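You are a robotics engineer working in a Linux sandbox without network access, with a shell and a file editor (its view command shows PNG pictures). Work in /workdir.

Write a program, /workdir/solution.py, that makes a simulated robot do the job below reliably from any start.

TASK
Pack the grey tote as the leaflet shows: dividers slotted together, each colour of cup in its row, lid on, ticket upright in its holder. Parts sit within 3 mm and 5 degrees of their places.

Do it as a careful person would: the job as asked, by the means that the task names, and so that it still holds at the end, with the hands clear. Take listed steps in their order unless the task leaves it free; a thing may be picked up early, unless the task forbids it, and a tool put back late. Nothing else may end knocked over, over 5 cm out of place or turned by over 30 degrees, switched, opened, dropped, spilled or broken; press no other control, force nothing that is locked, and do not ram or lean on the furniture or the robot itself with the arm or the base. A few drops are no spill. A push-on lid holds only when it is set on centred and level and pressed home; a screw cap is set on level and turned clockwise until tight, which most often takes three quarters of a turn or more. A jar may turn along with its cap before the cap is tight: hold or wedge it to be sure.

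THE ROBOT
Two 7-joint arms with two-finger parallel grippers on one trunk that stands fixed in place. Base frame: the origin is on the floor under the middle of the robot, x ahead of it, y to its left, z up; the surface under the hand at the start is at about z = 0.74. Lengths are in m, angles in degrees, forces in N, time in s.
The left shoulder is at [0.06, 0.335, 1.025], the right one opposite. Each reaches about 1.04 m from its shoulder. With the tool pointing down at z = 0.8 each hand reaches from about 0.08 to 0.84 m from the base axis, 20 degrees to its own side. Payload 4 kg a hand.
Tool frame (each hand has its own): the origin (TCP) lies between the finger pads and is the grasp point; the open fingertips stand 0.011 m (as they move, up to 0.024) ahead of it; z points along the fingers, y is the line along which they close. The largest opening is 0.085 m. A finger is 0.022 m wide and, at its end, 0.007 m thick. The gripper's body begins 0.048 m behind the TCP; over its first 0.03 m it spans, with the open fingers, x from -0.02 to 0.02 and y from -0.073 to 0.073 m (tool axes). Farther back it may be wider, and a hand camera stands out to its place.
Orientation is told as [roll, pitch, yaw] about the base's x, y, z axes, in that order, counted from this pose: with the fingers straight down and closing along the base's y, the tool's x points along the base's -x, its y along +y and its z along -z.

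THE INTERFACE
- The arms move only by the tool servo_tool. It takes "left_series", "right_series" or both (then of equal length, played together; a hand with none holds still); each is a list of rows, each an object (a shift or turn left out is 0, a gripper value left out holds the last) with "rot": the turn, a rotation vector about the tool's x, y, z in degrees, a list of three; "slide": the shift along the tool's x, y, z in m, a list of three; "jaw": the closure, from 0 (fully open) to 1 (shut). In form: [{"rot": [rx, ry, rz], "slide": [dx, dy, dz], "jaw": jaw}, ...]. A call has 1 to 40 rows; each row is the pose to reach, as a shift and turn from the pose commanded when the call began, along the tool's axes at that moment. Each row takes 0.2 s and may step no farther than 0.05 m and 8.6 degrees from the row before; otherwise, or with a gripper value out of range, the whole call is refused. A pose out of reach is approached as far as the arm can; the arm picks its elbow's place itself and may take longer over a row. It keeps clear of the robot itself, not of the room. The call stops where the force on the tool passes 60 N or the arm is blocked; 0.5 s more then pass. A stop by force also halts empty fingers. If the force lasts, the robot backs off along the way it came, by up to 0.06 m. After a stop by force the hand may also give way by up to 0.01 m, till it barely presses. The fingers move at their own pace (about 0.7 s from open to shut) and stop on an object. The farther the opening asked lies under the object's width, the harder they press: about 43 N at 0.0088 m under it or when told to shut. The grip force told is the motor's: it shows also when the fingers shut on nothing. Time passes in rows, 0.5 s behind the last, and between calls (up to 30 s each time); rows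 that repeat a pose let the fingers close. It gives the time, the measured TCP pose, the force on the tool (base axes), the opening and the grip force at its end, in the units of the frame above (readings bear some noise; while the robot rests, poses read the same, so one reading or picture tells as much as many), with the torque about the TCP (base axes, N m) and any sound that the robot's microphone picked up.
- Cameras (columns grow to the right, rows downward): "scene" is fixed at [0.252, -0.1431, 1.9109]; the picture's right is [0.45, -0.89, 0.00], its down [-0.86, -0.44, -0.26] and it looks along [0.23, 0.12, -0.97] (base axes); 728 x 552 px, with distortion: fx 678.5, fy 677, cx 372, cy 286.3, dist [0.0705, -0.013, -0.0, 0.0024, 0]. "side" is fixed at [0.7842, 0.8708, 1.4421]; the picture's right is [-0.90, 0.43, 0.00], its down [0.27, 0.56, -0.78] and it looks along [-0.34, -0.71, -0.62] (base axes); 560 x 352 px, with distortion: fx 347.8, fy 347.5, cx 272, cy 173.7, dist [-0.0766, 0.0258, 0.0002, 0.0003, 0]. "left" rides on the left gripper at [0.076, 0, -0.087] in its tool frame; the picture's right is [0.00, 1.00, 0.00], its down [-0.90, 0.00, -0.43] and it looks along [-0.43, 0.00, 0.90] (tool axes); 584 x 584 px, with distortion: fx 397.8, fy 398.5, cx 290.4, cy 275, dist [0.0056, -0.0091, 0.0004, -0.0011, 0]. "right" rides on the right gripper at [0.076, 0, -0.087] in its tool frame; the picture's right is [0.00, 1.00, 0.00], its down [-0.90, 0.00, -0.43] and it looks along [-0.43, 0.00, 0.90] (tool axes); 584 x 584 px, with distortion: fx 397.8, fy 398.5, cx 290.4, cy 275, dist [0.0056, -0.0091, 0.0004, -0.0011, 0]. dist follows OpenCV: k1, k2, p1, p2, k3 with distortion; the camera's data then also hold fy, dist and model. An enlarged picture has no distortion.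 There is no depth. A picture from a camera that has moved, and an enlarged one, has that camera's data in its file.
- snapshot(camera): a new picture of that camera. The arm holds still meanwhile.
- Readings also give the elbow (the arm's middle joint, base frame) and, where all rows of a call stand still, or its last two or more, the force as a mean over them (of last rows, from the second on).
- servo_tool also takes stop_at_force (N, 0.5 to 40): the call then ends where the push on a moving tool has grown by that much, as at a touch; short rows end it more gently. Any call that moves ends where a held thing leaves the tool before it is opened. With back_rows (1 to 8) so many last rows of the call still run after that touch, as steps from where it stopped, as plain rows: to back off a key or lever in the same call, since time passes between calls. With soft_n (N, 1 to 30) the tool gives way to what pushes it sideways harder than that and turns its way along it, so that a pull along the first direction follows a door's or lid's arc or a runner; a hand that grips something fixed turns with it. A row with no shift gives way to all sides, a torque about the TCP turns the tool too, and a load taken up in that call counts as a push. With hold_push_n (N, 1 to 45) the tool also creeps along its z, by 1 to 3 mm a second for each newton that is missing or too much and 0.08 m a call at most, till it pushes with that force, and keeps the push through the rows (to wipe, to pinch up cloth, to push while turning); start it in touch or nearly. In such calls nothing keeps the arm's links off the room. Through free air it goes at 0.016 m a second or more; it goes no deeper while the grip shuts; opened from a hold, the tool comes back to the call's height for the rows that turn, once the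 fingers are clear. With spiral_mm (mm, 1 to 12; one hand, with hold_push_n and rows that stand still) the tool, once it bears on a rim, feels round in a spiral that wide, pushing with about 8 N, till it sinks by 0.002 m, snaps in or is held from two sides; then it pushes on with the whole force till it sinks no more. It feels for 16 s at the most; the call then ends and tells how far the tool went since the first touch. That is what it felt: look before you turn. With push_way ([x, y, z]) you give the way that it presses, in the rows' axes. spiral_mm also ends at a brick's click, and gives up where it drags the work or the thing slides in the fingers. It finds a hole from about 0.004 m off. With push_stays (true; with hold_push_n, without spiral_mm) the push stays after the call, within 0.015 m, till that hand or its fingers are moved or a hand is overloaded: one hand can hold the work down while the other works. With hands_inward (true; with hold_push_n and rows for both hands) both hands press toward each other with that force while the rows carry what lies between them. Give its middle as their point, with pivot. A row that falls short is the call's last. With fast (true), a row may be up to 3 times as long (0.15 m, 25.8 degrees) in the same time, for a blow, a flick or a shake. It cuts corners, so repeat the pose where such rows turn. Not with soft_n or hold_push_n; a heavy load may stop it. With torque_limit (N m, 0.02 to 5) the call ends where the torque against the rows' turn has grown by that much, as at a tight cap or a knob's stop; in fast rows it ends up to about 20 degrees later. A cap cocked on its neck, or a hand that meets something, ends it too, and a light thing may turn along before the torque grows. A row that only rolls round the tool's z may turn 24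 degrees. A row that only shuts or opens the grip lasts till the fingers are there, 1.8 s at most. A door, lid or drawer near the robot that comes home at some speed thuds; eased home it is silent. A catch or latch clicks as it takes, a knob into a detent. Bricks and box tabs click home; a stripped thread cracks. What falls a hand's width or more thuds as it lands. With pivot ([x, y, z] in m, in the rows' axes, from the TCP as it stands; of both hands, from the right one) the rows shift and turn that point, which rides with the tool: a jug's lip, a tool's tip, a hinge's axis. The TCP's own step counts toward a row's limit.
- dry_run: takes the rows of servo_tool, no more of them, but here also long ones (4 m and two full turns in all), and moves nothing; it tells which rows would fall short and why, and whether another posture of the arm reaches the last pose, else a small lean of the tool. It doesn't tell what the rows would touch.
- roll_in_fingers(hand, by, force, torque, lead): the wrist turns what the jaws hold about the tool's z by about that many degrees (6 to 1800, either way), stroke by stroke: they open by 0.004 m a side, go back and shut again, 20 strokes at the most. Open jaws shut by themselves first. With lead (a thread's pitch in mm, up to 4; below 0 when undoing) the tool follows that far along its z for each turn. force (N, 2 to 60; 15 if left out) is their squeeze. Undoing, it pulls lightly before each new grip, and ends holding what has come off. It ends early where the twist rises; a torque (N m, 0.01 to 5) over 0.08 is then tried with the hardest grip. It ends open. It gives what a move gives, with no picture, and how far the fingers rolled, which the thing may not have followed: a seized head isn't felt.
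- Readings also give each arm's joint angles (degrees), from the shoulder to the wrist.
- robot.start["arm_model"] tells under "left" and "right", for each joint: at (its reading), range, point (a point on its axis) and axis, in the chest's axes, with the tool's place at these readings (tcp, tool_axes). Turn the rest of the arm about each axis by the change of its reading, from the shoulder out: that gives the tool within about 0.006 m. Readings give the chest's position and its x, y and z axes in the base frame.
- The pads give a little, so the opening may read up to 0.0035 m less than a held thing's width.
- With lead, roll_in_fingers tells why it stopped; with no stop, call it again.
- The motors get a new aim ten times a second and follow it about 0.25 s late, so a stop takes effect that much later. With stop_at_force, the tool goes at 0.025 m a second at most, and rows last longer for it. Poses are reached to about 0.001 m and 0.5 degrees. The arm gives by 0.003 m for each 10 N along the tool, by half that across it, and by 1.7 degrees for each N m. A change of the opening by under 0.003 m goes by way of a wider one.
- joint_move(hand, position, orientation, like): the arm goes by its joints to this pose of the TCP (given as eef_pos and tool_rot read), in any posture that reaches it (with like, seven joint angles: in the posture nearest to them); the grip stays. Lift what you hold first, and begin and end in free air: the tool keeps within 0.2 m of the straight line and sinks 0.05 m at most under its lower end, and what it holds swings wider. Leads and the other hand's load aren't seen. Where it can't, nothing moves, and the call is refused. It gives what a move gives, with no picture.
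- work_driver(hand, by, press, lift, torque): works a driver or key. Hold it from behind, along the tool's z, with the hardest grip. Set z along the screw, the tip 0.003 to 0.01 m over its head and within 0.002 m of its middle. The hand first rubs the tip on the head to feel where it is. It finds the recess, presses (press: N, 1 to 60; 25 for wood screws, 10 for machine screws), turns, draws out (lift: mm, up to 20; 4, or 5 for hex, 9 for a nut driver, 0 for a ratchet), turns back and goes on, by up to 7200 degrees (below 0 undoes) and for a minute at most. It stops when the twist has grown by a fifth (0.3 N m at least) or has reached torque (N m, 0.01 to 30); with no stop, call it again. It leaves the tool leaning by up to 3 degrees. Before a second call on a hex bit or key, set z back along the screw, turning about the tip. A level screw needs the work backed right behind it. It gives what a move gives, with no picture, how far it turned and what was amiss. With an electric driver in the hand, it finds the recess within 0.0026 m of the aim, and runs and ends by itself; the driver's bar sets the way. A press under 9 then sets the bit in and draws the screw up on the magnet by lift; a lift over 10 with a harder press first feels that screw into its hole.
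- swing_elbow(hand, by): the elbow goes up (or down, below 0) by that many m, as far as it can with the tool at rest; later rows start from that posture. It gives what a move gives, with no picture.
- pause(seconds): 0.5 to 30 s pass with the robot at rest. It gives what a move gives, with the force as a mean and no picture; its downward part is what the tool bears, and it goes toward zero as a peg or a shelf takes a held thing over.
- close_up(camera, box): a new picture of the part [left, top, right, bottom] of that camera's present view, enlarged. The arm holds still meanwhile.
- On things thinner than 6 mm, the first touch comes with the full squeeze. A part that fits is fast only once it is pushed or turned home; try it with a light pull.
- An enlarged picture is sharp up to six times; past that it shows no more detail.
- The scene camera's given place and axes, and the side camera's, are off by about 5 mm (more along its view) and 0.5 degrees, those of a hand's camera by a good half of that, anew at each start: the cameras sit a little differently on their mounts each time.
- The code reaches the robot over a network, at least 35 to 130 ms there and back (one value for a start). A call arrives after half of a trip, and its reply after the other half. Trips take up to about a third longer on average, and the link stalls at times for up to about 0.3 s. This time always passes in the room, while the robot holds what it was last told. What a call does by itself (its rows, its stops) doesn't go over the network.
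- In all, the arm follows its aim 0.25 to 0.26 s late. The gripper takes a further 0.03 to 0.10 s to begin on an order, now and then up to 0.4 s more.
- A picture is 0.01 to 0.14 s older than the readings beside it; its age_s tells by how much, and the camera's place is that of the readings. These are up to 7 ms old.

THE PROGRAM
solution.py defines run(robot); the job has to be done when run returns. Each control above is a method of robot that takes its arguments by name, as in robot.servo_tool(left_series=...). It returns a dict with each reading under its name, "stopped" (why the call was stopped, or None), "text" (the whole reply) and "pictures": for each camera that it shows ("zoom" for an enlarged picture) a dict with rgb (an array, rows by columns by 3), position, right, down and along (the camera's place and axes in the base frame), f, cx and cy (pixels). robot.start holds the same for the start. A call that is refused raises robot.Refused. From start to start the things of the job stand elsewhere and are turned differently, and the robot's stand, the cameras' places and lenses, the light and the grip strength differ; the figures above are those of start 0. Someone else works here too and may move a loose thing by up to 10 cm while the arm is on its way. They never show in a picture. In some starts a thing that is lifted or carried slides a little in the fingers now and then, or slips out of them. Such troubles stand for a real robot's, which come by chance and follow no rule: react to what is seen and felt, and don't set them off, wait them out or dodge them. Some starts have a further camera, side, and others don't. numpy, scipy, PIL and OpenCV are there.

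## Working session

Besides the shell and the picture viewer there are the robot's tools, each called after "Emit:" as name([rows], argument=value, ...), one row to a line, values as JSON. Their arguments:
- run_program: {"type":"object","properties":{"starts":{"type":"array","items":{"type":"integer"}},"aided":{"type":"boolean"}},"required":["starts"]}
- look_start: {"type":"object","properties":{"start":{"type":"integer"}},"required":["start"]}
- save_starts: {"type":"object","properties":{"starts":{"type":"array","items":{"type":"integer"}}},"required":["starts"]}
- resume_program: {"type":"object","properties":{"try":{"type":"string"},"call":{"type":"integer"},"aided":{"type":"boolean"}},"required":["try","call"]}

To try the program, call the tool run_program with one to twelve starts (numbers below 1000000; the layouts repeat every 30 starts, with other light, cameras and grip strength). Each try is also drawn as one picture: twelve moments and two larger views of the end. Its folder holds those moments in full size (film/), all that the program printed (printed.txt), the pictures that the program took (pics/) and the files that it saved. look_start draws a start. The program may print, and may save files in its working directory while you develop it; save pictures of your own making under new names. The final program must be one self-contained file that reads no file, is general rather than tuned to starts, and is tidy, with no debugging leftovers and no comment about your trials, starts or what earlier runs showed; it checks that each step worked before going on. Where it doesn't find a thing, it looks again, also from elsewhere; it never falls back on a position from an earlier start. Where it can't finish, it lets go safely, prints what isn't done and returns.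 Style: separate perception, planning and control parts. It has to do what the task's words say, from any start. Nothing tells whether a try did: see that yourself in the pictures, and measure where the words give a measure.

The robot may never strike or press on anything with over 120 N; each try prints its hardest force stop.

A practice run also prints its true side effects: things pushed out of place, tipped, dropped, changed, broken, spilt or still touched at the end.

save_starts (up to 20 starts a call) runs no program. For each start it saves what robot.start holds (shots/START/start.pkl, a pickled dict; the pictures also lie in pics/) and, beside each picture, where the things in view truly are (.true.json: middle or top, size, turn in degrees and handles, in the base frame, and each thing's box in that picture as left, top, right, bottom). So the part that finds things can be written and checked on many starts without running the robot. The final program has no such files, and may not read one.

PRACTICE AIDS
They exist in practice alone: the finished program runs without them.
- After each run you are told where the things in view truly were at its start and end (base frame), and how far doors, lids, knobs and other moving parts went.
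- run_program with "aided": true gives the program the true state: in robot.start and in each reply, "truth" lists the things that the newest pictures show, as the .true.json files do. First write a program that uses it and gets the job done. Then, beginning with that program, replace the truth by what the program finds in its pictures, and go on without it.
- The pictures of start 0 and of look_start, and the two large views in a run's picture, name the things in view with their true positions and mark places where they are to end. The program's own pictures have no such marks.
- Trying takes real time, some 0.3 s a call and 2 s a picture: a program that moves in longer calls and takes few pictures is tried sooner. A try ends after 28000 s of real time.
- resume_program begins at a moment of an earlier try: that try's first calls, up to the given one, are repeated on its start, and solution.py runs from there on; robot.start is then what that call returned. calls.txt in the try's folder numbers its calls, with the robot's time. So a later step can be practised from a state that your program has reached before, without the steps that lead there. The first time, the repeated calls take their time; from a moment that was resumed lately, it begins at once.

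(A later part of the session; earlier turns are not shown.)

View /workdir/v/a.png

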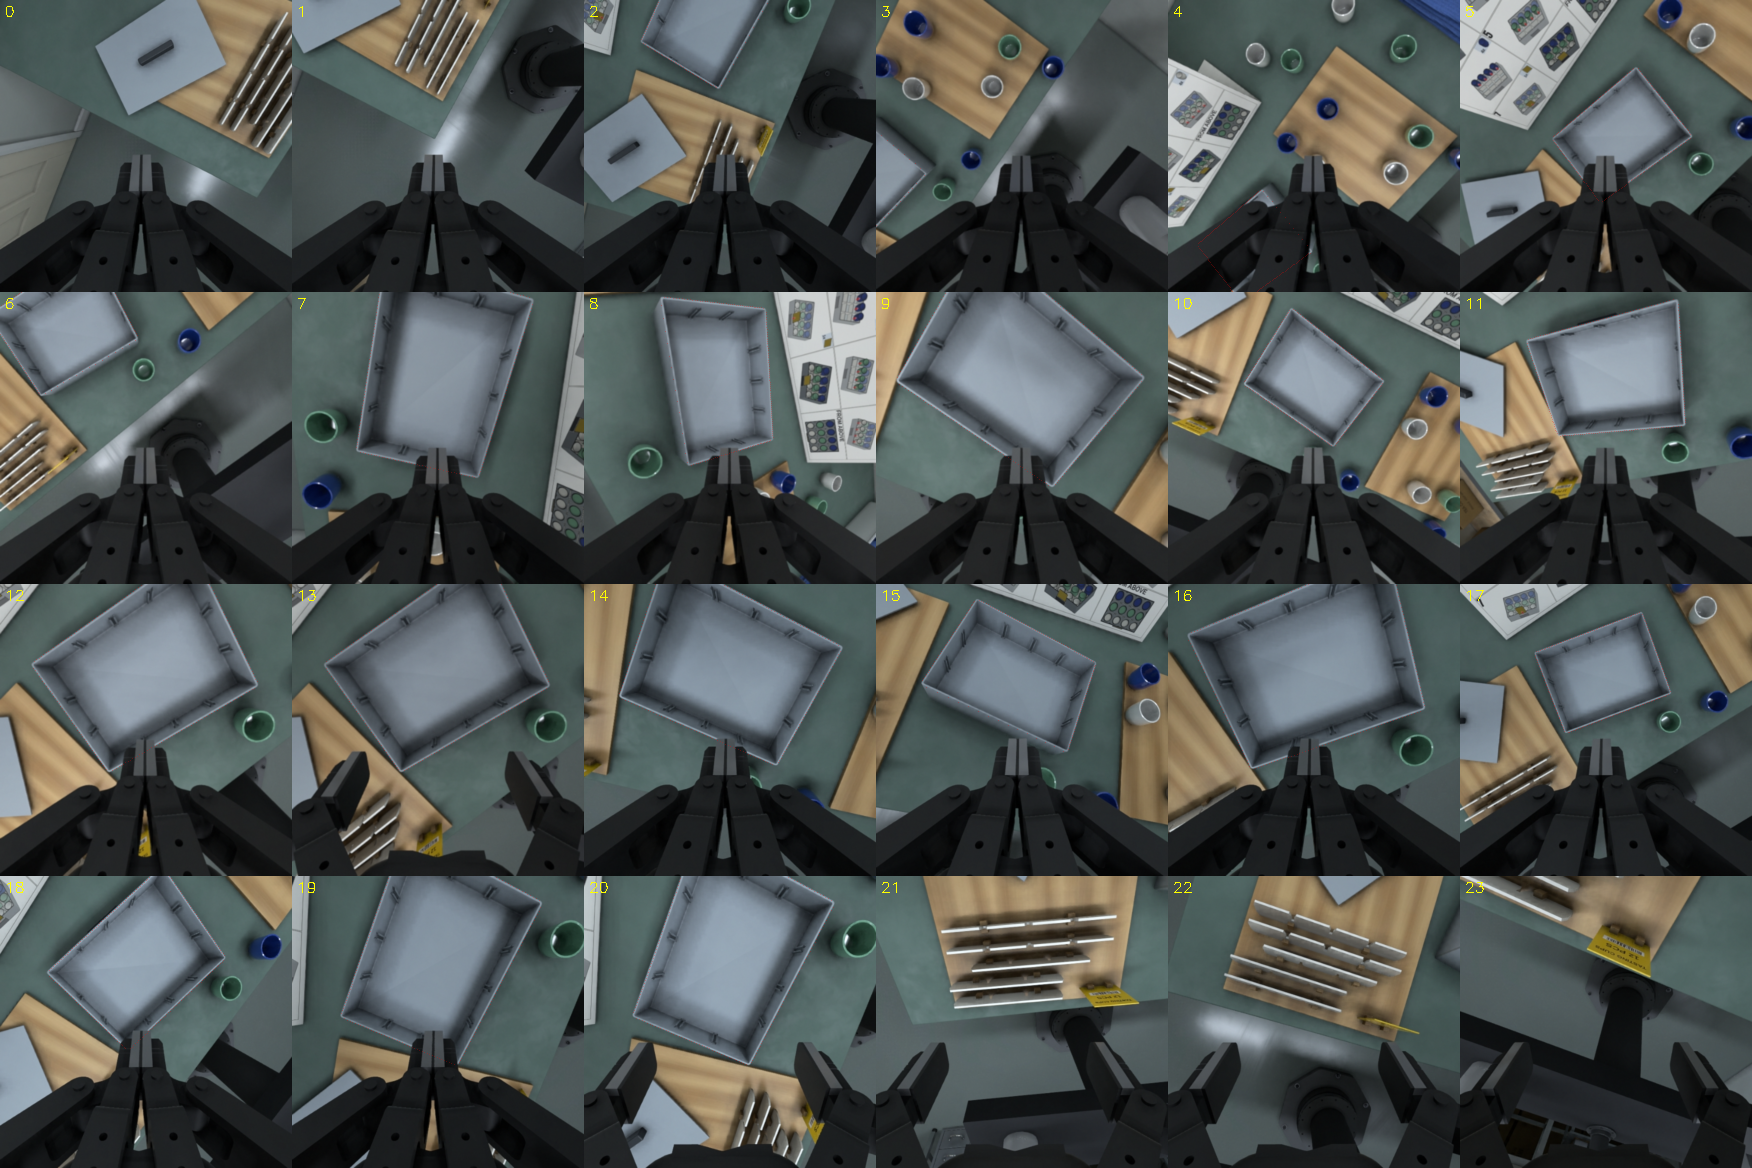

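```bash
cd /workdir && ls && wc -l src/*.py dev/*.py && cat src/a_head.py src/b_view.py
```

```text
dev
pics
runs
shots
solution.py
src
start0
v
  179 src/a_head.py
  286 src/b_view.py
  276 src/c_find.py
  166 src/e_plan.py
   89 src/g_control.py
   48 dev/base.py
   48 dev/baseq.py
   47 dev/cal0.py
    6 dev/cal1.py
   18 dev/m1.py
   17 dev/m2.py
   22 dev/meas.py
   18 dev/mont.py
   36 dev/t.py
   28 dev/util.py
   47 dev/x_collect.py
 1331 total
"""Packs the grey tote: dividers, cups by colour, lid and ticket.

After the shared geometry and the sizes of the parts, the file has four
parts: perception (pictures to poses), planning (reach, clearance, grips and
viewpoints), control (the arms) and the job itself. Lengths are in metres and
angles in radians unless a name says otherwise.
"""
import functools
import itertools
from dataclasses import dataclass, field, replace

import cv2
import numpy as np
from scipy import fft
from scipy.spatial.transform import Rotation

# ================================================================= geometry

X, Y, Z = np.eye(3)
MM = 0.001
DEG = np.pi / 180


def norm(v):
    return np.linalg.norm(v, axis=-1)


def unit(v):
    return v / np.maximum(norm(v), 1e-12)[..., None]


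def turn(vector):
    """Rotation matrix of a rotation vector."""
    return cv2.Rodrigues(np.asarray(vector, float))[0]


def turn_vector(matrix):
    return Rotation.from_matrix(matrix).as_rotvec()


def angle_between(a, b):
    return np.arctan2(norm(np.cross(a, b)), np.dot(a, b))


def swing(a, b):
    """Rotation vector of the shortest turn that takes direction a to b."""
    return unit(np.cross(a, b)) * angle_between(a, b)


def wrap(angle, period=2 * np.pi):
    return (angle + period / 2) % period - period / 2


def heading(v):
    return np.arctan2(v[1], v[0])


def level(angle):
    """Level unit vector with this heading."""
    return np.array([np.cos(angle), np.sin(angle), 0.0])


def corners(low, high):
    return np.array(list(itertools.product(*zip(low, high))), float)


def circle(radius, height, count=32):
    angles = np.arange(count) * 2 * np.pi / count
    return np.stack([radius * np.cos(angles), radius * np.sin(angles), np.full(count, height)], 1)


class Pose:
    """A rigid transform: position p and rotation R."""

    def __init__(self, p=(0, 0, 0), R=None):
        self.p = np.array(p, float)
        self.R = np.eye(3) if R is None else np.array(R, float)

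    @staticmethod
    def flat(x, y, z, yaw=0.0):
        return Pose((x, y, z), turn(Z * yaw))

    @staticmethod
    def of(step):
        """The pose made of a shift (three values) and a rotation vector."""
        return Pose(step[:3], turn(step[3:]))

    def __matmul__(self, other):
        return Pose(self.p + self.R @ other.p, self.R @ other.R)

    def __call__(self, points):
        return np.asarray(points) @ self.R.T + self.p

    def local(self, points):
        return (np.asarray(points) - self.p) @ self.R

    def inverse(self):
        return Pose(-self.R.T @ self.p, self.R.T)

    def shifted(self, by):
        return Pose(self.p + by, self.R)

    def step_to(self, other):
        """Shift and rotation vector, in this pose's axes, that lead to the other."""
        return np.concatenate([self.local(other.p), turn_vector(self.R.T @ other.R)])

    @property
    def yaw(self):
        return heading(self.R[:, 0])

    @property
    def tilt(self):
        return angle_between(self.R[:, 2], Z)


HALF_TURN = Pose.flat(0, 0, 0, np.pi)

# ============================================================ the work's sizes
# Each part's frame has its origin under the middle of the part, z up and x
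# along its length. The tote's ticket holder is on its -y wall.

TABLE = 0.74
BOARD = 8 * MM
TOTE = np.array([235, 177, 58]) * MM
TOTE_WALL, TOTE_FLOOR, PITCH = 3 * MM, 4 * MM, 58 * MM
HOLDER_LOW, HOLDER_HIGH = np.array([-34, -95.5, 9]) * MM, np.array([34, -88.5, 35]) * MM
LONG, SHORT = np.array([228, 3, 36]) * MM, np.array([170, 3, 36]) * MM
LID, LID_PLUG = np.array([235, 177, 9]) * MM, 6 * MM
HANDLE = np.array([80, 14, 18]) * MM
TICKET = np.array([60, 1.5, 70]) * MM
CUP_HEIGHT, CUP_RADIUS, CUP_BORE = 46 * MM, 23 * MM, 20.5 * MM
CUP_PROFILE = np.array([(0, 14.5), (2, 14.5), (8, 20), (22, 22.4), (35, 22.9), (46, 23)]) * MM
LEAFLET = np.array([155, 410, 260]) * MM

# Where the parts belong, in the tote's frame.
LONG_PLACES = [Pose.flat(0, y * PITCH, TOTE_FLOOR) for y in (0.5, -0.5)]
SHORT_PLACES = [Pose.flat(x * PITCH, 0, TOTE_FLOOR, np.pi / 2) for x in (0, -1, 1)]
CUP_PLACES = [(colour, Pose.flat(x * PITCH, y * PITCH, TOTE_FLOOR))
              for colour, y in (("blue", 1), ("green", 0), ("white", -1))
              for x in (-1.5, -0.5, 0.5, 1.5)]
LID_PLACE = Pose.flat(0, 0, TOTE[2] - LID_PLUG)
TICKET_PLACE = Pose.flat(0, -90 * MM, 12 * MM)


def block(size, base=0.0):
    """Low and high corner of a box that stands centred at this height."""
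    return size * (-0.5, -0.5, 0) + Z * base, size * (0.5, 0.5, 1) + Z * base


# ============================================================ the hand's sizes

DOWN = np.diag([-1.0, 1.0, -1.0])
CAMERA = Pose((0.076, 0, -0.087), np.array([[0, 1, 0], [-0.9028, 0, -0.43], [-0.43, 0, 0.9028]]).T)


def fingertip(opening):
    """How far the fingertips stand ahead of the TCP at this opening."""
    return np.sqrt(0.0571 ** 2 - (opening / 2 - 0.0049) ** 2) - 0.0325


def hand_parts(opening):
    """The hand as convex pieces, each given by its corners in the tool frame."""
    face, tip = opening / 2 / MM, fingertip(opening) / MM
    shut = 1 - opening / 0.085
    knee = (62 - 7 * shut ** 2, -87 + 23 * shut)
    outlines = [
        (11, [(face, tip), (face + 7, tip), (face + 7, tip - 37.5), (face, tip - 37.5)]),
        (7, [(face + 7, tip - 6), (face + 13.5, tip - 8), (face + 13.5, tip - 40), (face + 7, tip - 40)]),
        (14, [(face + 1, tip - 39), (face + 14, tip - 39), (face + 31, tip - 46), (face + 32, tip - 55),
              (face + 1, tip - 52)]),
        (19.5, [(face + 1, tip - 43), (face + 14, tip - 43), (22, -78), (6, -78)]),
        (14, [(face + 19, tip - 53), (face + 32, tip - 49), (knee[0] + 9, knee[1]), (knee[0], knee[1] - 8),
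              (30, -85), (22, -72)])]
    parts = [np.array([(x, side * y, z) for x in (-half, half) for y, z in outline])
             for half, outline in outlines for side in (-1, 1)]
    parts += [corners((-30, -38, -100), (30, 38, -64)), corners((-45, -45, -135), (45, 45, -100)),
              corners((58, -20, -120), (101, 20, -81)), corners((-56, -25, -126), (-28, 25, -82)),
              corners((-47, -47, -200), (83, 47, -135))]
    return [part * MM for part in parts]


# =============================================================== perception
# ---------------------------------------------------------------- pictures


class Mount:
    """How a hand's camera truly sits, against its given place."""

    SLACK = np.array([3 * MM] * 3 + [0.35 * DEG] * 3)

    def __init__(self):
        self.error = Pose()
        self.known = False


class View:
    """A picture of a hand's camera, with its geometry."""

    def __init__(self, picture, mount, opening):
        self.rgb = cv2.GaussianBlur(picture["rgb"].astype(np.float32), (0, 0), 0.7)
        self.slopes = [cv2.Sobel(self.rgb, -1, *order, scale=1 / 8) for order in ((1, 0), (0, 1))]
        left, _, right = np.linalg.svd(np.stack([picture[axis] for axis in ("right", "down", "along")], 1))
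        self.given = Pose(picture["position"], left @ right)
        self.mount = mount
        self.focal = np.array([picture["f"], picture.get("fy", picture["f"])])
        self.centre = np.array([picture["cx"], picture["cy"]])
        self.lens = picture.get("dist", np.zeros(5))
        self.free = np.zeros(self.rgb.shape[:2], np.float32)
        self.free[3:-3, 3:-3] = 1
        tool = self.given @ CAMERA.inverse()
        for part in hand_parts(opening)[:11]:
            self.cover(tool(part), 5 if mount.known else 14)

    @property
    def camera(self):
        return self.given @ self.mount.error

    def project(self, points):
        local = self.camera.local(points)
        x, y = np.moveaxis(np.clip(local[..., :2] / np.maximum(local[..., 2:], 1e-3), -2, 2), -1, 0)
        k1, k2, p1, p2, k3 = self.lens
        r2 = np.minimum(x * x + y * y, 1.5)
        scale = 1 + r2 * (k1 + r2 * (k2 + r2 * k3))
        bent = (x * scale + 2 * p1 * x * y + p2 * (r2 + 2 * x * x),
                y * scale + 2 * p2 * x * y + p1 * (r2 + 2 * y * y))
        return np.stack(bent, -1) * self.focal + self.centre

    def hull(self, points):
        """Pixels round the image of a convex thing, and which of its points they are."""
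        pixels = self.project(points).astype(np.float32)
        order = cv2.convexHull(pixels, returnPoints=False).ravel()
        return pixels[order], order

    def cover(self, points, margin=3):
        """Marks the image of a convex thing as hiding what lies behind it."""
        outline = np.round(self.hull(points)[0]).astype(np.int32)
        cv2.fillConvexPoly(self.free, outline, 0)
        cv2.polylines(self.free, [outline], True, 0, 2 * margin)

    def without(self, *things):
        """A copy of this view in which these convex things are covered."""
        other = object.__new__(View)
        other.__dict__ = dict(self.__dict__, free=self.free.copy())
        for points in things:
            other.cover(points)
        return other

    @staticmethod
    def sample(image, pixels):
        grid = pixels.reshape(len(pixels), -1, 2).astype(np.float32)
        return cv2.remap(image, grid, None, cv2.INTER_LINEAR).reshape(pixels.shape[:-1] + image.shape[2:])

    def shows(self, pixels):
        return self.sample(self.free, pixels) > 0.99

    def colours(self, points):
        """Colours at those of the points that the picture shows."""
        pixels = self.project(points)
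        return self.sample(self.rgb, pixels)[self.shows(pixels)]

    def edge_strength(self, pixels, normals, bright):
        """How clearly an edge with these normals runs through the pixels.

        Where bright is not 0, it tells on which side the edge must be lighter.
        """
        gx, gy = (self.sample(slope, pixels) for slope in self.slopes)
        nx, ny = normals[..., :1], normals[..., 1:]
        across, along = gx * nx + gy * ny, gy * nx - gx * ny
        strength = np.where(bright == 0, norm(across) / np.sqrt(3), across.mean(-1) * bright)
        return strength - 0.5 * norm(along) / np.sqrt(3)


# ------------------------------------------------------------- edge models
# A model lists the edges that a view shows of a thing, in the thing's frame:
# an array of (point, tangent, way to the lighter side or 0) for each sample.


def line(start, end, bright=(0, 0, 0), spacing=4 * MM, trim=2 * MM):
    start, end = np.array(start, float), np.array(end, float)
    length = norm(end - start)
    along = np.linspace(trim, length - trim, max(3, int(length / spacing)))
    way = (end - start) / length
    return np.stack(np.broadcast_arrays(start + along[:, None] * way, way, np.array(bright, float)), 1)


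def ring(radius, height, bright=0, count=36):
    out = circle(1, 0, count)
    return np.stack([out * radius + Z * height, np.cross(Z, out), out * bright], 1)


def rectangle(size, height, bright=0, **style):
    """The four sides of a level rectangle, each with its outward direction."""
    for out, along in ((X, Y), (-X, Y), (Y, X), (-Y, X)):
        middle, half = out * size / 2 + Z * height, along * size / 2
        yield out, line(middle - half, middle + half, -out * bright, **style)


def outline(view, pose, points, count=56):
    """Edge samples round the image of a convex thing."""
    pixels, order = view.hull(pose(points))
    loop = points[np.append(order, order[0])]
    lengths = norm(np.roll(pixels, -1, 0) - pixels) + 1e-6
    ends = np.cumsum(lengths)
    at = (np.arange(count) + 0.5) / count * ends[-1]
    index = np.searchsorted(ends, at)
    sides = loop[index + 1] - loop[index]
    share = (ends[index] - at) / lengths[index]
    return np.stack([loop[index + 1] - sides * share[:, None], unit(sides), np.zeros((count, 3))], 1)


def rim_edges(size, eye):
    """Top edges of a box that stand out against what lies below."""
    return [edges for out, edges in rectangle(size, size[2], trim=6 * MM) if out @ eye < abs(out) @ size / 2]


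def tote_edges(view, pose):
    eye = pose.local(view.camera.p)
    edges = []
    for out, outer in rectangle(TOTE, TOTE[2], 1, trim=6 * MM):
        edges.append(outer if out @ eye < abs(out) @ TOTE / 2 else outer[::4])
    return np.concatenate(edges)


def lid_edges(view, pose):
    edges = rim_edges(LID, pose.local(view.camera.p))
    handle = outline(view, pose, corners(*block(HANDLE, LID[2])))
    return np.concatenate(edges + [handle])


def strip_edges(size):
    """Model of a divider seen from above: its top face is a light strip."""
    edges = np.concatenate([
        line((-size[0] / 2, side * size[1] / 2, size[2]), (size[0] / 2, side * size[1] / 2, size[2]), -side * Y)
        for side in (-1, 1)] + [
        line((side * size[0] / 2, -0.4 * MM, size[2]), (side * size[0] / 2, 0.4 * MM, size[2]), -side * X, trim=0)
        for side in (-1, 1)])
    return lambda view, pose: edges


def plate_edges(size):
    points = corners(*block(size))
    return lambda view, pose: outline(view, pose, points, 90)


CUP_POINTS = np.concatenate([circle(radius, height) for height, radius in CUP_PROFILE])
CUP_RIM, CUP_LIP = ring(CUP_RADIUS, CUP_HEIGHT), ring(CUP_BORE, CUP_HEIGHT)


def cup_edges(view, pose):
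    edges, eye = outline(view, pose, CUP_POINTS), pose.local(view.camera.p)
    if eye[2] - CUP_HEIGHT < 0.3 * norm(eye):
        return edges
    near = CUP_RIM[:, 0, :2] @ eye[:2] > CUP_RADIUS ** 2
    return np.concatenate([edges, CUP_RIM[near], CUP_LIP])


def cup_rim_edges(view, pose):
    return np.concatenate([CUP_RIM, CUP_LIP])


# ------------------------------------------------------------ fitting edges


def place_edges(view, pose, model):
    """A model's samples as points, pixels, image normals and lighter sides."""
    edges = model(view, pose)
    points = pose(edges[:, 0])
    pixels, ahead, aside = view.project(points + 1e-4 * np.stack([0 * points, *(
        edges[:, k] @ pose.R.T for k in (1, 2))]))
    normals = unit(ahead - pixels) @ [[0, 1], [-1, 0]]
    return points, pixels, normals, np.sign(((aside - pixels) * normals).sum(1))


def match_edges(view, pose, model, reach):
    """Seeks the picture's edge within reach (pixels) of each sample shown.

    Gives the samples that found one (in the thing's frame), where they found
    it, their normals, and how many samples were shown.
    """
    points, pixels, normals, bright = place_edges(view, pose, model)
    shown = view.shows(pixels)
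    if not shown.any():
        return np.zeros((0, 3)), np.zeros((0, 2)), np.zeros((0, 2)), 0
    points, pixels, normals, bright = points[shown], pixels[shown], normals[shown], bright[shown]
    offsets = np.arange(-np.ceil(reach) - 1, np.ceil(reach) + 1.1, 0.5)
    probes = pixels[:, None] + normals[:, None] * offsets[:, None]
    strength = view.edge_strength(probes, normals[:, None], bright[:, None])
    before, here, after = strength[:, :-4], strength[:, 2:-2], strength[:, 4:]
    peaks = (here >= strength[:, 1:-3]) & (here > strength[:, 3:-1]) & (here > 2.0)
    merit = np.sqrt(np.abs(here)) * peaks * np.exp(-0.7 * (offsets[2:-2] / reach) ** 2)
    best = np.arange(len(points)), merit.argmax(1)
    bend = np.minimum(before[best] - 2 * here[best] + after[best], -1e-6)
    offset = offsets[2:-2][best[1]] + np.clip(0.5 * (before[best] - after[best]) / bend, -0.5, 0.5)
    found = merit[best] > 0
    return pose.local(points[found]), (pixels + normals * offset[:, None])[found], normals[found], shown.sum()


@dataclass
class Fit:
    pose: Pose
    support: float
    shown: int
    doubt: np.ndarray

    def good(self, support=0.6, shown=30):
        return self.support >= support and self.shown >= shown


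def slack(x, y, z, roll, pitch, yaw):
    """How far a guess may be off, in mm and degrees along the thing's axes."""
    return np.array([x * MM, y * MM, z * MM, roll * DEG, pitch * DEG, yaw * DEG])


def fit_edges(views, model, guess, spread, reach=8.0, mounts=()):
    """Moves a model until its edges lie on those of the pictures.

    The given mounts are adjusted along with the pose.
    """
    pose, noise = guess, 1.0
    sigma = np.concatenate([spread] + [Mount.SLACK] * len(mounts))
    reaches = [reach * 0.6 ** k for k in range(8) if reach * 0.6 ** k > 2] + [2.0, 1.5]
    for span in reaches:
        matches = [match_edges(view, pose, model, span) for view in views]
        tolerance = span / 3
        for _ in range(4):
            rows, errors = [], []
            for view, (local, seen, normals, _) in zip(views, matches):
                points, camera = pose(local), view.camera
                rays = camera.local(points)
                pull = normals * view.focal / rays[:, 2:]
                pull = np.column_stack([pull, -(pull * rays[:, :2]).sum(1) / rays[:, 2]])
                own = pull @ camera.R.T @ pose.R
                moves = np.hstack([pull, np.cross(rays, pull)])
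                rows.append(np.hstack([own, np.cross(local, own)] + [-moves * (view.mount is m) for m in mounts]))
                errors.append(((view.project(points) - seen) * normals).sum(1))
            rows, errors = np.vstack(rows), np.concatenate(errors)
            weights = 1 / (1 + (errors / tolerance) ** 2) ** 2 / (noise * span / 1.5) ** 2
            drift = np.concatenate([guess.step_to(pose)] + [Pose().step_to(m.error) for m in mounts])
            stiffness = rows.T * weights @ rows + np.diag(sigma ** -2.0)
            step = -np.linalg.solve(stiffness, rows.T @ (weights * errors) + drift / sigma ** 2)
            pose = pose @ Pose.of(step[:6])
            for k, mount in enumerate(mounts, 1):
                mount.error = mount.error @ Pose.of(step[6 * k:6 * k + 6])
    shown = sum(match[3] for match in matches)
    support = (np.abs(errors) < 0.8).sum() / max(shown, 1)
    return Fit(pose, support, shown, np.sqrt(np.diag(np.linalg.inv(stiffness))))


def scan(views, model, pose, shifts):
    """How well a model's edges are borne out at each of these small shifts."""
    total, count = np.zeros(len(shifts)), np.zeros(len(shifts))
    for view in views:
        points, pixels, normals, bright = place_edges(view, pose, model)
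        middle = points.mean(0)
        probes = pixels + (view.project(middle + shifts) - view.project(middle))[:, None]
        strength = np.maximum(view.edge_strength(probes, normals, bright), 0)
        shown = view.shows(probes)
        total += (strength / (strength + 5) * shown).sum(1)
        count += shown.sum(1)
    return total / (count + 15)


def level_shifts(span, step):
    ticks = np.arange(-span, span + step / 2, step)
    return np.array([(x, y, 0) for x in ticks for y in ticks])
```

```bash
cd /workdir && cat src/c_find.py
```

```text
# ------------------------------------------------------ seeking from above


class Ground:
    """A level grid on which pictures are laid flat to seek shapes in them."""

    def __init__(self, middle=(0.66, 0.0), span=(0.48, 0.80), cell=2 * MM):
        self.cell = cell
        self.shape = tuple(fft.next_fast_len(int(2 * half / cell)) for half in span)
        self.origin = np.array(middle[:2]) - np.array(self.shape) * cell / 2
        self.places = self.origin + np.moveaxis(np.indices(self.shape), 0, -1) * cell

    def field(self, views, height, feature):
        """A feature of the flattened pictures, as a mean over those that show the place."""
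        points = np.dstack([self.places, np.full(self.shape, height)])
        total, count = 0, 0
        for view in views:
            pixels = view.project(points)
            shown = cv2.erode(view.shows(pixels).astype(np.float32), None)
            total, count = total + feature(view.sample(view.rgb, pixels)) * shown, count + shown
        return total / np.maximum(count, 1)

    def match(self, values, points, weights, yaws, turning=False):
        """Best score and yaw, at each place, of a template of weighted points.

        With turning, values and weights are edge directions as doubled angles.
        """
        spectrum = fft.fft2(values.astype(np.complex64))
        best, best_yaw = np.full(self.shape, -np.inf), np.zeros(self.shape)
        for yaw in yaws:
            cells = np.round(Pose.flat(0, 0, 0, yaw)(points)[:, :2] / self.cell).astype(int) % self.shape
            kernel = np.zeros(self.shape, np.complex64)
            np.add.at(kernel, tuple(cells.T), weights * (np.exp(2j * yaw) if turning else 1))
            score = fft.ifft2(spectrum * fft.fft2(kernel).conj()).real
            best_yaw[score > best] = yaw
            best = np.maximum(best, score)
        return best, best_yaw

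    def peaks(self, score, yaw, least, spacing, most):
        """The best separate places of a match, as level poses on the table."""
        score, found = score.copy(), []
        while len(found) < most and score.max() > least:
            cell = np.unravel_index(score.argmax(), self.shape)
            found.append(Pose.flat(*self.places[cell], TABLE, yaw[cell]))
            score[norm(self.places - self.places[cell]) < spacing] = -np.inf
        return found

    def seek_outline(self, views, height, edges, yaws, least, spacing, most):
        """Level poses at which the pictures show these edges at this height."""
        directions = -(edges[:, 1, 0] + 1j * edges[:, 1, 1]) ** 2 / len(edges)
        matched = self.match(self.field(views, height, edge_directions), edges[:, 0], directions, yaws, True)
        return self.peaks(*matched, least, spacing, most)


def edge_directions(rgb):
    slope = (cv2.Sobel(rgb, -1, 0, 1, scale=1 / 8) + 1j * cv2.Sobel(rgb, -1, 1, 0, scale=1 / 8))
    doubled = (slope ** 2).mean(-1)
    doubled *= 1 / (np.abs(doubled) + 30)
    return cv2.GaussianBlur(doubled.real, (0, 0), 0.8) + 1j * cv2.GaussianBlur(doubled.imag, (0, 0), 0.8)


def paleness(rgb):
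    return np.clip((rgb.min(-1) - 70) / 50, 0, 1)


def yellowness(rgb):
    return np.clip(((rgb[..., :2].min(-1) - rgb[..., 2]) / (rgb.sum(-1) + 30) - 0.16) / 0.08, 0, 1)


def pale_ridges(rgb):
    pale = np.ascontiguousarray(rgb.min(-1))
    return np.clip(cv2.morphologyEx(pale, cv2.MORPH_TOPHAT, np.ones((5, 5))) / (pale + 10) / 0.4, 0, 1)


def median_colour(views, points):
    colours = np.concatenate([view.colours(points) for view in views])
    return np.median(colours, 0) if len(colours) >= 4 else np.full(3, np.nan)


def patch(size, height, middle=(0, 0), count=6):
    """A small level grid of points."""
    ticks = np.linspace(-0.5, 0.5, count)
    return np.array([(middle[0] + u * size[0], middle[1] + v * size[1], height) for u in ticks for v in ticks])


# ------------------------------------------------------------ tote and lid

BOX_OUTLINE = np.concatenate([edges for _, edges in rectangle(TOTE, 0)])
HALF_CIRCLE = np.arange(0, 180, 2.5) * DEG


def handle_contrast(views, lid):
    """Brightness of the place of a lid's handle against the lid around it."""
    handle = median_colour(views, lid(patch(HANDLE * 0.6, LID[2] + HANDLE[2])))
    around = median_colour(views, lid(np.concatenate([patch((0.12, 0.02), LID[2], (0, y)) for y in (-0.05, 0.05)])))
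    return handle.mean() / around.mean()


def find_tote(views):
    """The open tote's pose; which way round it stands is left open."""
    fits = []
    for guess in Ground(cell=3 * MM).seek_outline(views, TABLE + TOTE[2], BOX_OUTLINE, HALF_CIRCLE, 0.2, 0.08, 3):
        fit = fit_edges(views, tote_edges, guess, slack(10, 10, 1, 0.05, 0.05, 3), 10)
        lid_like = handle_contrast(views, fit.pose.shifted(Z * BOARD)) < 0.6
        if fit.good(0.25, 60) and not lid_like:
            fits.append(fit)
    return max(fits, key=lambda fit: fit.support).pose if fits else None


def holder_darkness(views, tote):
    """How dark the place of the ticket holder is against the wall beside it; None if unseen."""
    ratios = []
    for view in views:
        eye = tote.local(view.camera.p)
        if HOLDER_LOW[1] - eye[1] > 0.25 * (eye[2] - HOLDER_HIGH[2]):
            middle, beside = (
                median_colour([view], tote([(x, HOLDER_LOW[1], z * MM) for x in xs for z in (26, 30, 34)])).mean()
                for xs in (np.linspace(-0.025, 0.025, 8), (-0.07, -0.06, -0.05, 0.05, 0.06, 0.07)))
            ratios.append(middle / beside)
    return np.nanmedian(ratios) if np.isfinite(ratios).any() else None


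def find_lid(views):
    guesses = Ground(cell=3 * MM).seek_outline(views, TABLE + BOARD + LID[2], BOX_OUTLINE, HALF_CIRCLE, 0.15, 0.05, 6)
    fits = [fit_edges(views, lid_edges, guess.shifted(Z * BOARD), slack(10, 10, 4, 2, 2, 3), 10) for guess in guesses]
    fits = [fit for fit in fits if fit.good(0.4, 60) and handle_contrast(views, fit.pose) < 0.6]
    return max(fits, key=lambda fit: fit.support).pose if fits else None


def find_leaflet(views):
    """The middle of the leaflet's foot, x pointing the way that it leans."""
    half = LEAFLET[1] / 2
    paper = patch((0.02, 2 * half - 0.01), 0, (0.018, 0), 12)
    front = patch((0.02, 2 * half), 0, (-0.018, 0), 12)
    ends = np.concatenate([patch((0.02, 0.02), 0, (0.005, side * (half + 0.025))) for side in (-1, 1)])
    weights = np.repeat([1 / len(paper), -0.8 / len(front), -0.2 / len(ends)], [len(paper), len(front), len(ends)])
    ground = Ground(cell=4 * MM)
    matched = ground.match(ground.field(views, TABLE + 5 * MM, paleness), np.concatenate([paper, front, ends]),
                           weights, np.arange(-40, 41, 2) * DEG)
    return next(iter(ground.peaks(*matched, 0.4, 1, 1)), None)


# ---------------------------------------------------- dividers and ticket


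def find_standing_dividers(views, ground):
    """Sizes and poses of the dividers that stand on the board."""
    top = TABLE + BOARD + LONG[2]
    ridges = ground.field(views, top, pale_ridges)
    count, labels = cv2.connectedComponents(cv2.dilate((ridges > 0.55).astype(np.uint8), np.ones((3, 3))))
    found = []
    for label in np.flatnonzero(np.bincount(labels.ravel(), minlength=count) > 150)[1:]:
        (x, y), sides, angle = cv2.minAreaRect(ground.places[labels == label].astype(np.float32))
        length = max(sides) - 2 * ground.cell
        size = LONG if length > (LONG[0] + SHORT[0]) / 2 else SHORT
        if min(sides) < 0.02 and abs(length - size[0]) < 0.02:
            guess = Pose.flat(x, y, TABLE + BOARD, (angle + (0 if sides[0] > sides[1] else 90)) * DEG)
            fit = fit_edges(views, strip_edges(size), guess, slack(4, 3, 2, 0.1, 0.5, 2), 4)
            if fit.good(0.45, 60):
                found.append((size, fit.pose))
    return found


def find_standing_ticket(views):
    ground = Ground()
    middle = TABLE + BOARD + TICKET[2] / 2
    yellow = cv2.GaussianBlur(ground.field(views, middle, yellowness), (0, 0), 3)
    face = np.array([(x, 0, z) for x in np.linspace(-26, 26, 6) for z in np.linspace(16, 66, 6)]) * MM
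    around = np.array([(x, 0, z) for x, z in [(s * 36, z) for s in (-1, 1) for z in (20, 35, 50, 65)]
                       + [(x, 77) for x in (-25, -10, 10, 25)]]) * MM
    shifts, fits = level_shifts(0.024, 0.002), []
    for spot in ground.peaks(yellow, 0 * yellow, 0.15, 0.06, 4):
        best = 0.4, None
        for yaw in HALF_CIRCLE[::2]:
            pose = Pose.flat(*spot.p[:2], TABLE + BOARD, yaw)
            score = (seen_share(views, pose(face) + shifts[:, None], yellowness)
                     - seen_share(views, pose(around) + shifts[:, None], yellowness))
            if score.max() > best[0]:
                best = score.max(), pose.shifted(shifts[score.argmax()])
        if best[1]:
            fits.append((best[0], fit_edges(views, plate_edges(TICKET), best[1], slack(3, 3, 2, 2, 0.5, 4), 5)))
    return max(fits, key=lambda item: item[0] * item[1].support)[1].pose if fits else None


def seen_share(views, points, feature):
    """Mean of a colour feature over each row of points, where they are shown."""
    total, count = 0, 1e-6
    for view in views:
        pixels = view.project(points)
        shown = view.shows(pixels)
        total, count = total + (feature(view.sample(view.rgb, pixels)) * shown).sum(1), count + shown.sum(1)
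    return total / count


# -------------------------------------------------------------------- cups

CUP_MIDDLE = Z * CUP_HEIGHT / 2
ON_ITS_SIDE = Pose((0, 0, 21.5 * MM), turn(Y * 87 * DEG)) @ Pose(-CUP_MIDDLE)
UPSIDE_DOWN = Pose(Z * CUP_HEIGHT, turn(Y * np.pi))
CUP_SIDE = np.concatenate([
    line((a[0] - CUP_HEIGHT / 2, side * a[1], 0), (b[0] - CUP_HEIGHT / 2, side * b[1], 0), trim=MM)
    for a, b in (((0, 0), CUP_PROFILE[0]), CUP_PROFILE[[1, 2]], CUP_PROFILE[[2, 3]], CUP_PROFILE[[3, 5]],
                 (CUP_PROFILE[5], (CUP_HEIGHT, 0))) for side in (-1, 1)])


@dataclass(eq=False)
class Cup:
    colour: str
    pose: Pose
    support: float = 1.0

    @property
    def middle(self):
        return self.pose(CUP_MIDDLE)

    @property
    def upright(self):
        return self.pose.tilt < 12 * DEG

    @property
    def lying(self):
        return 60 * DEG < self.pose.tilt < 120 * DEG


def colour_name(rgb):
    red, green, blue = rgb / rgb.sum()
    if blue - max(red, green) > 0.09:
        return "blue"
    if green - (red + blue) / 2 > 0.042 and green > red:
        return "green"
    return "white" if max(red, green, blue) - min(red, green, blue) < 0.085 else None


def cup_colour(views, pose):
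    """The colour of a cup, taken from its rim and from the upper part of its wall."""
    points = np.concatenate([circle(radius * MM, height * MM) for radius, height in ((21.7, 46), (17, 40), (13, 30))])
    return colour_name(median_colour(views, pose(points)))


def cup_slack(pose):
    return slack(3, 5, 5, 8, 2, 0.01) if 1 < pose.tilt < 2 else slack(5, 5, 5, 0.7, 0.7, 0.01)


def fit_cup(views, spot):
    """The cup near this spot, tried standing, lying and upside down; None if there is none."""
    views = [view for view in views if view.shows(view.project(spot.p + CUP_MIDDLE + circle(0.01, 0, 4))).all()]
    if not views:
        return None
    shifts, tries = level_shifts(0.008, 0.002), []
    rests = [Pose(), UPSIDE_DOWN] + [Pose.flat(0, 0, 0, yaw * DEG) @ ON_ITS_SIDE for yaw in range(0, 360, 15)]
    for rest in rests:
        pose = Pose(spot.p + Z * BOARD / 2) @ rest
        scores = scan(views, cup_edges, pose, shifts)
        tries.append((scores.max(), pose.shifted(shifts[scores.argmax()])))
    guesses = [tries[0][1]] + [pose for _, pose in sorted(tries[1:], key=lambda item: -item[0])[:3]]
    fits = [fit_edges(views, cup_edges, guess, cup_slack(guess), 4) for guess in guesses]
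    fit = max(fits, key=lambda fit: fit.support)
    colour = cup_colour(views, fit.pose)
    return Cup(colour, fit.pose, fit.support) if colour and fit.good(0.3) else None


def find_cups(views, ground):
    rim = ring((CUP_RADIUS + CUP_BORE) / 2, 0)
    spots = ground.seek_outline(views, TABLE + BOARD / 2 + CUP_HEIGHT, rim, [0], 0.25, 0.03, 24)
    spots += ground.seek_outline(views, TABLE + CUP_RADIUS, CUP_SIDE, np.arange(0, 360, 15) * DEG, 0.3, 0.03, 24)
    cups = []
    for spot in spots:
        if all(norm(spot.p[:2] - cup.middle[:2]) > 0.02 or cup.support < 0.7 for cup in cups):
            cups += filter(None, [fit_cup(views, spot)])
    kept = []
    for cup in sorted(cups, key=lambda cup: -cup.support):
        if all(norm(cup.middle - other.middle) > 0.038 for other in kept):
            kept.append(cup)
    return kept
```

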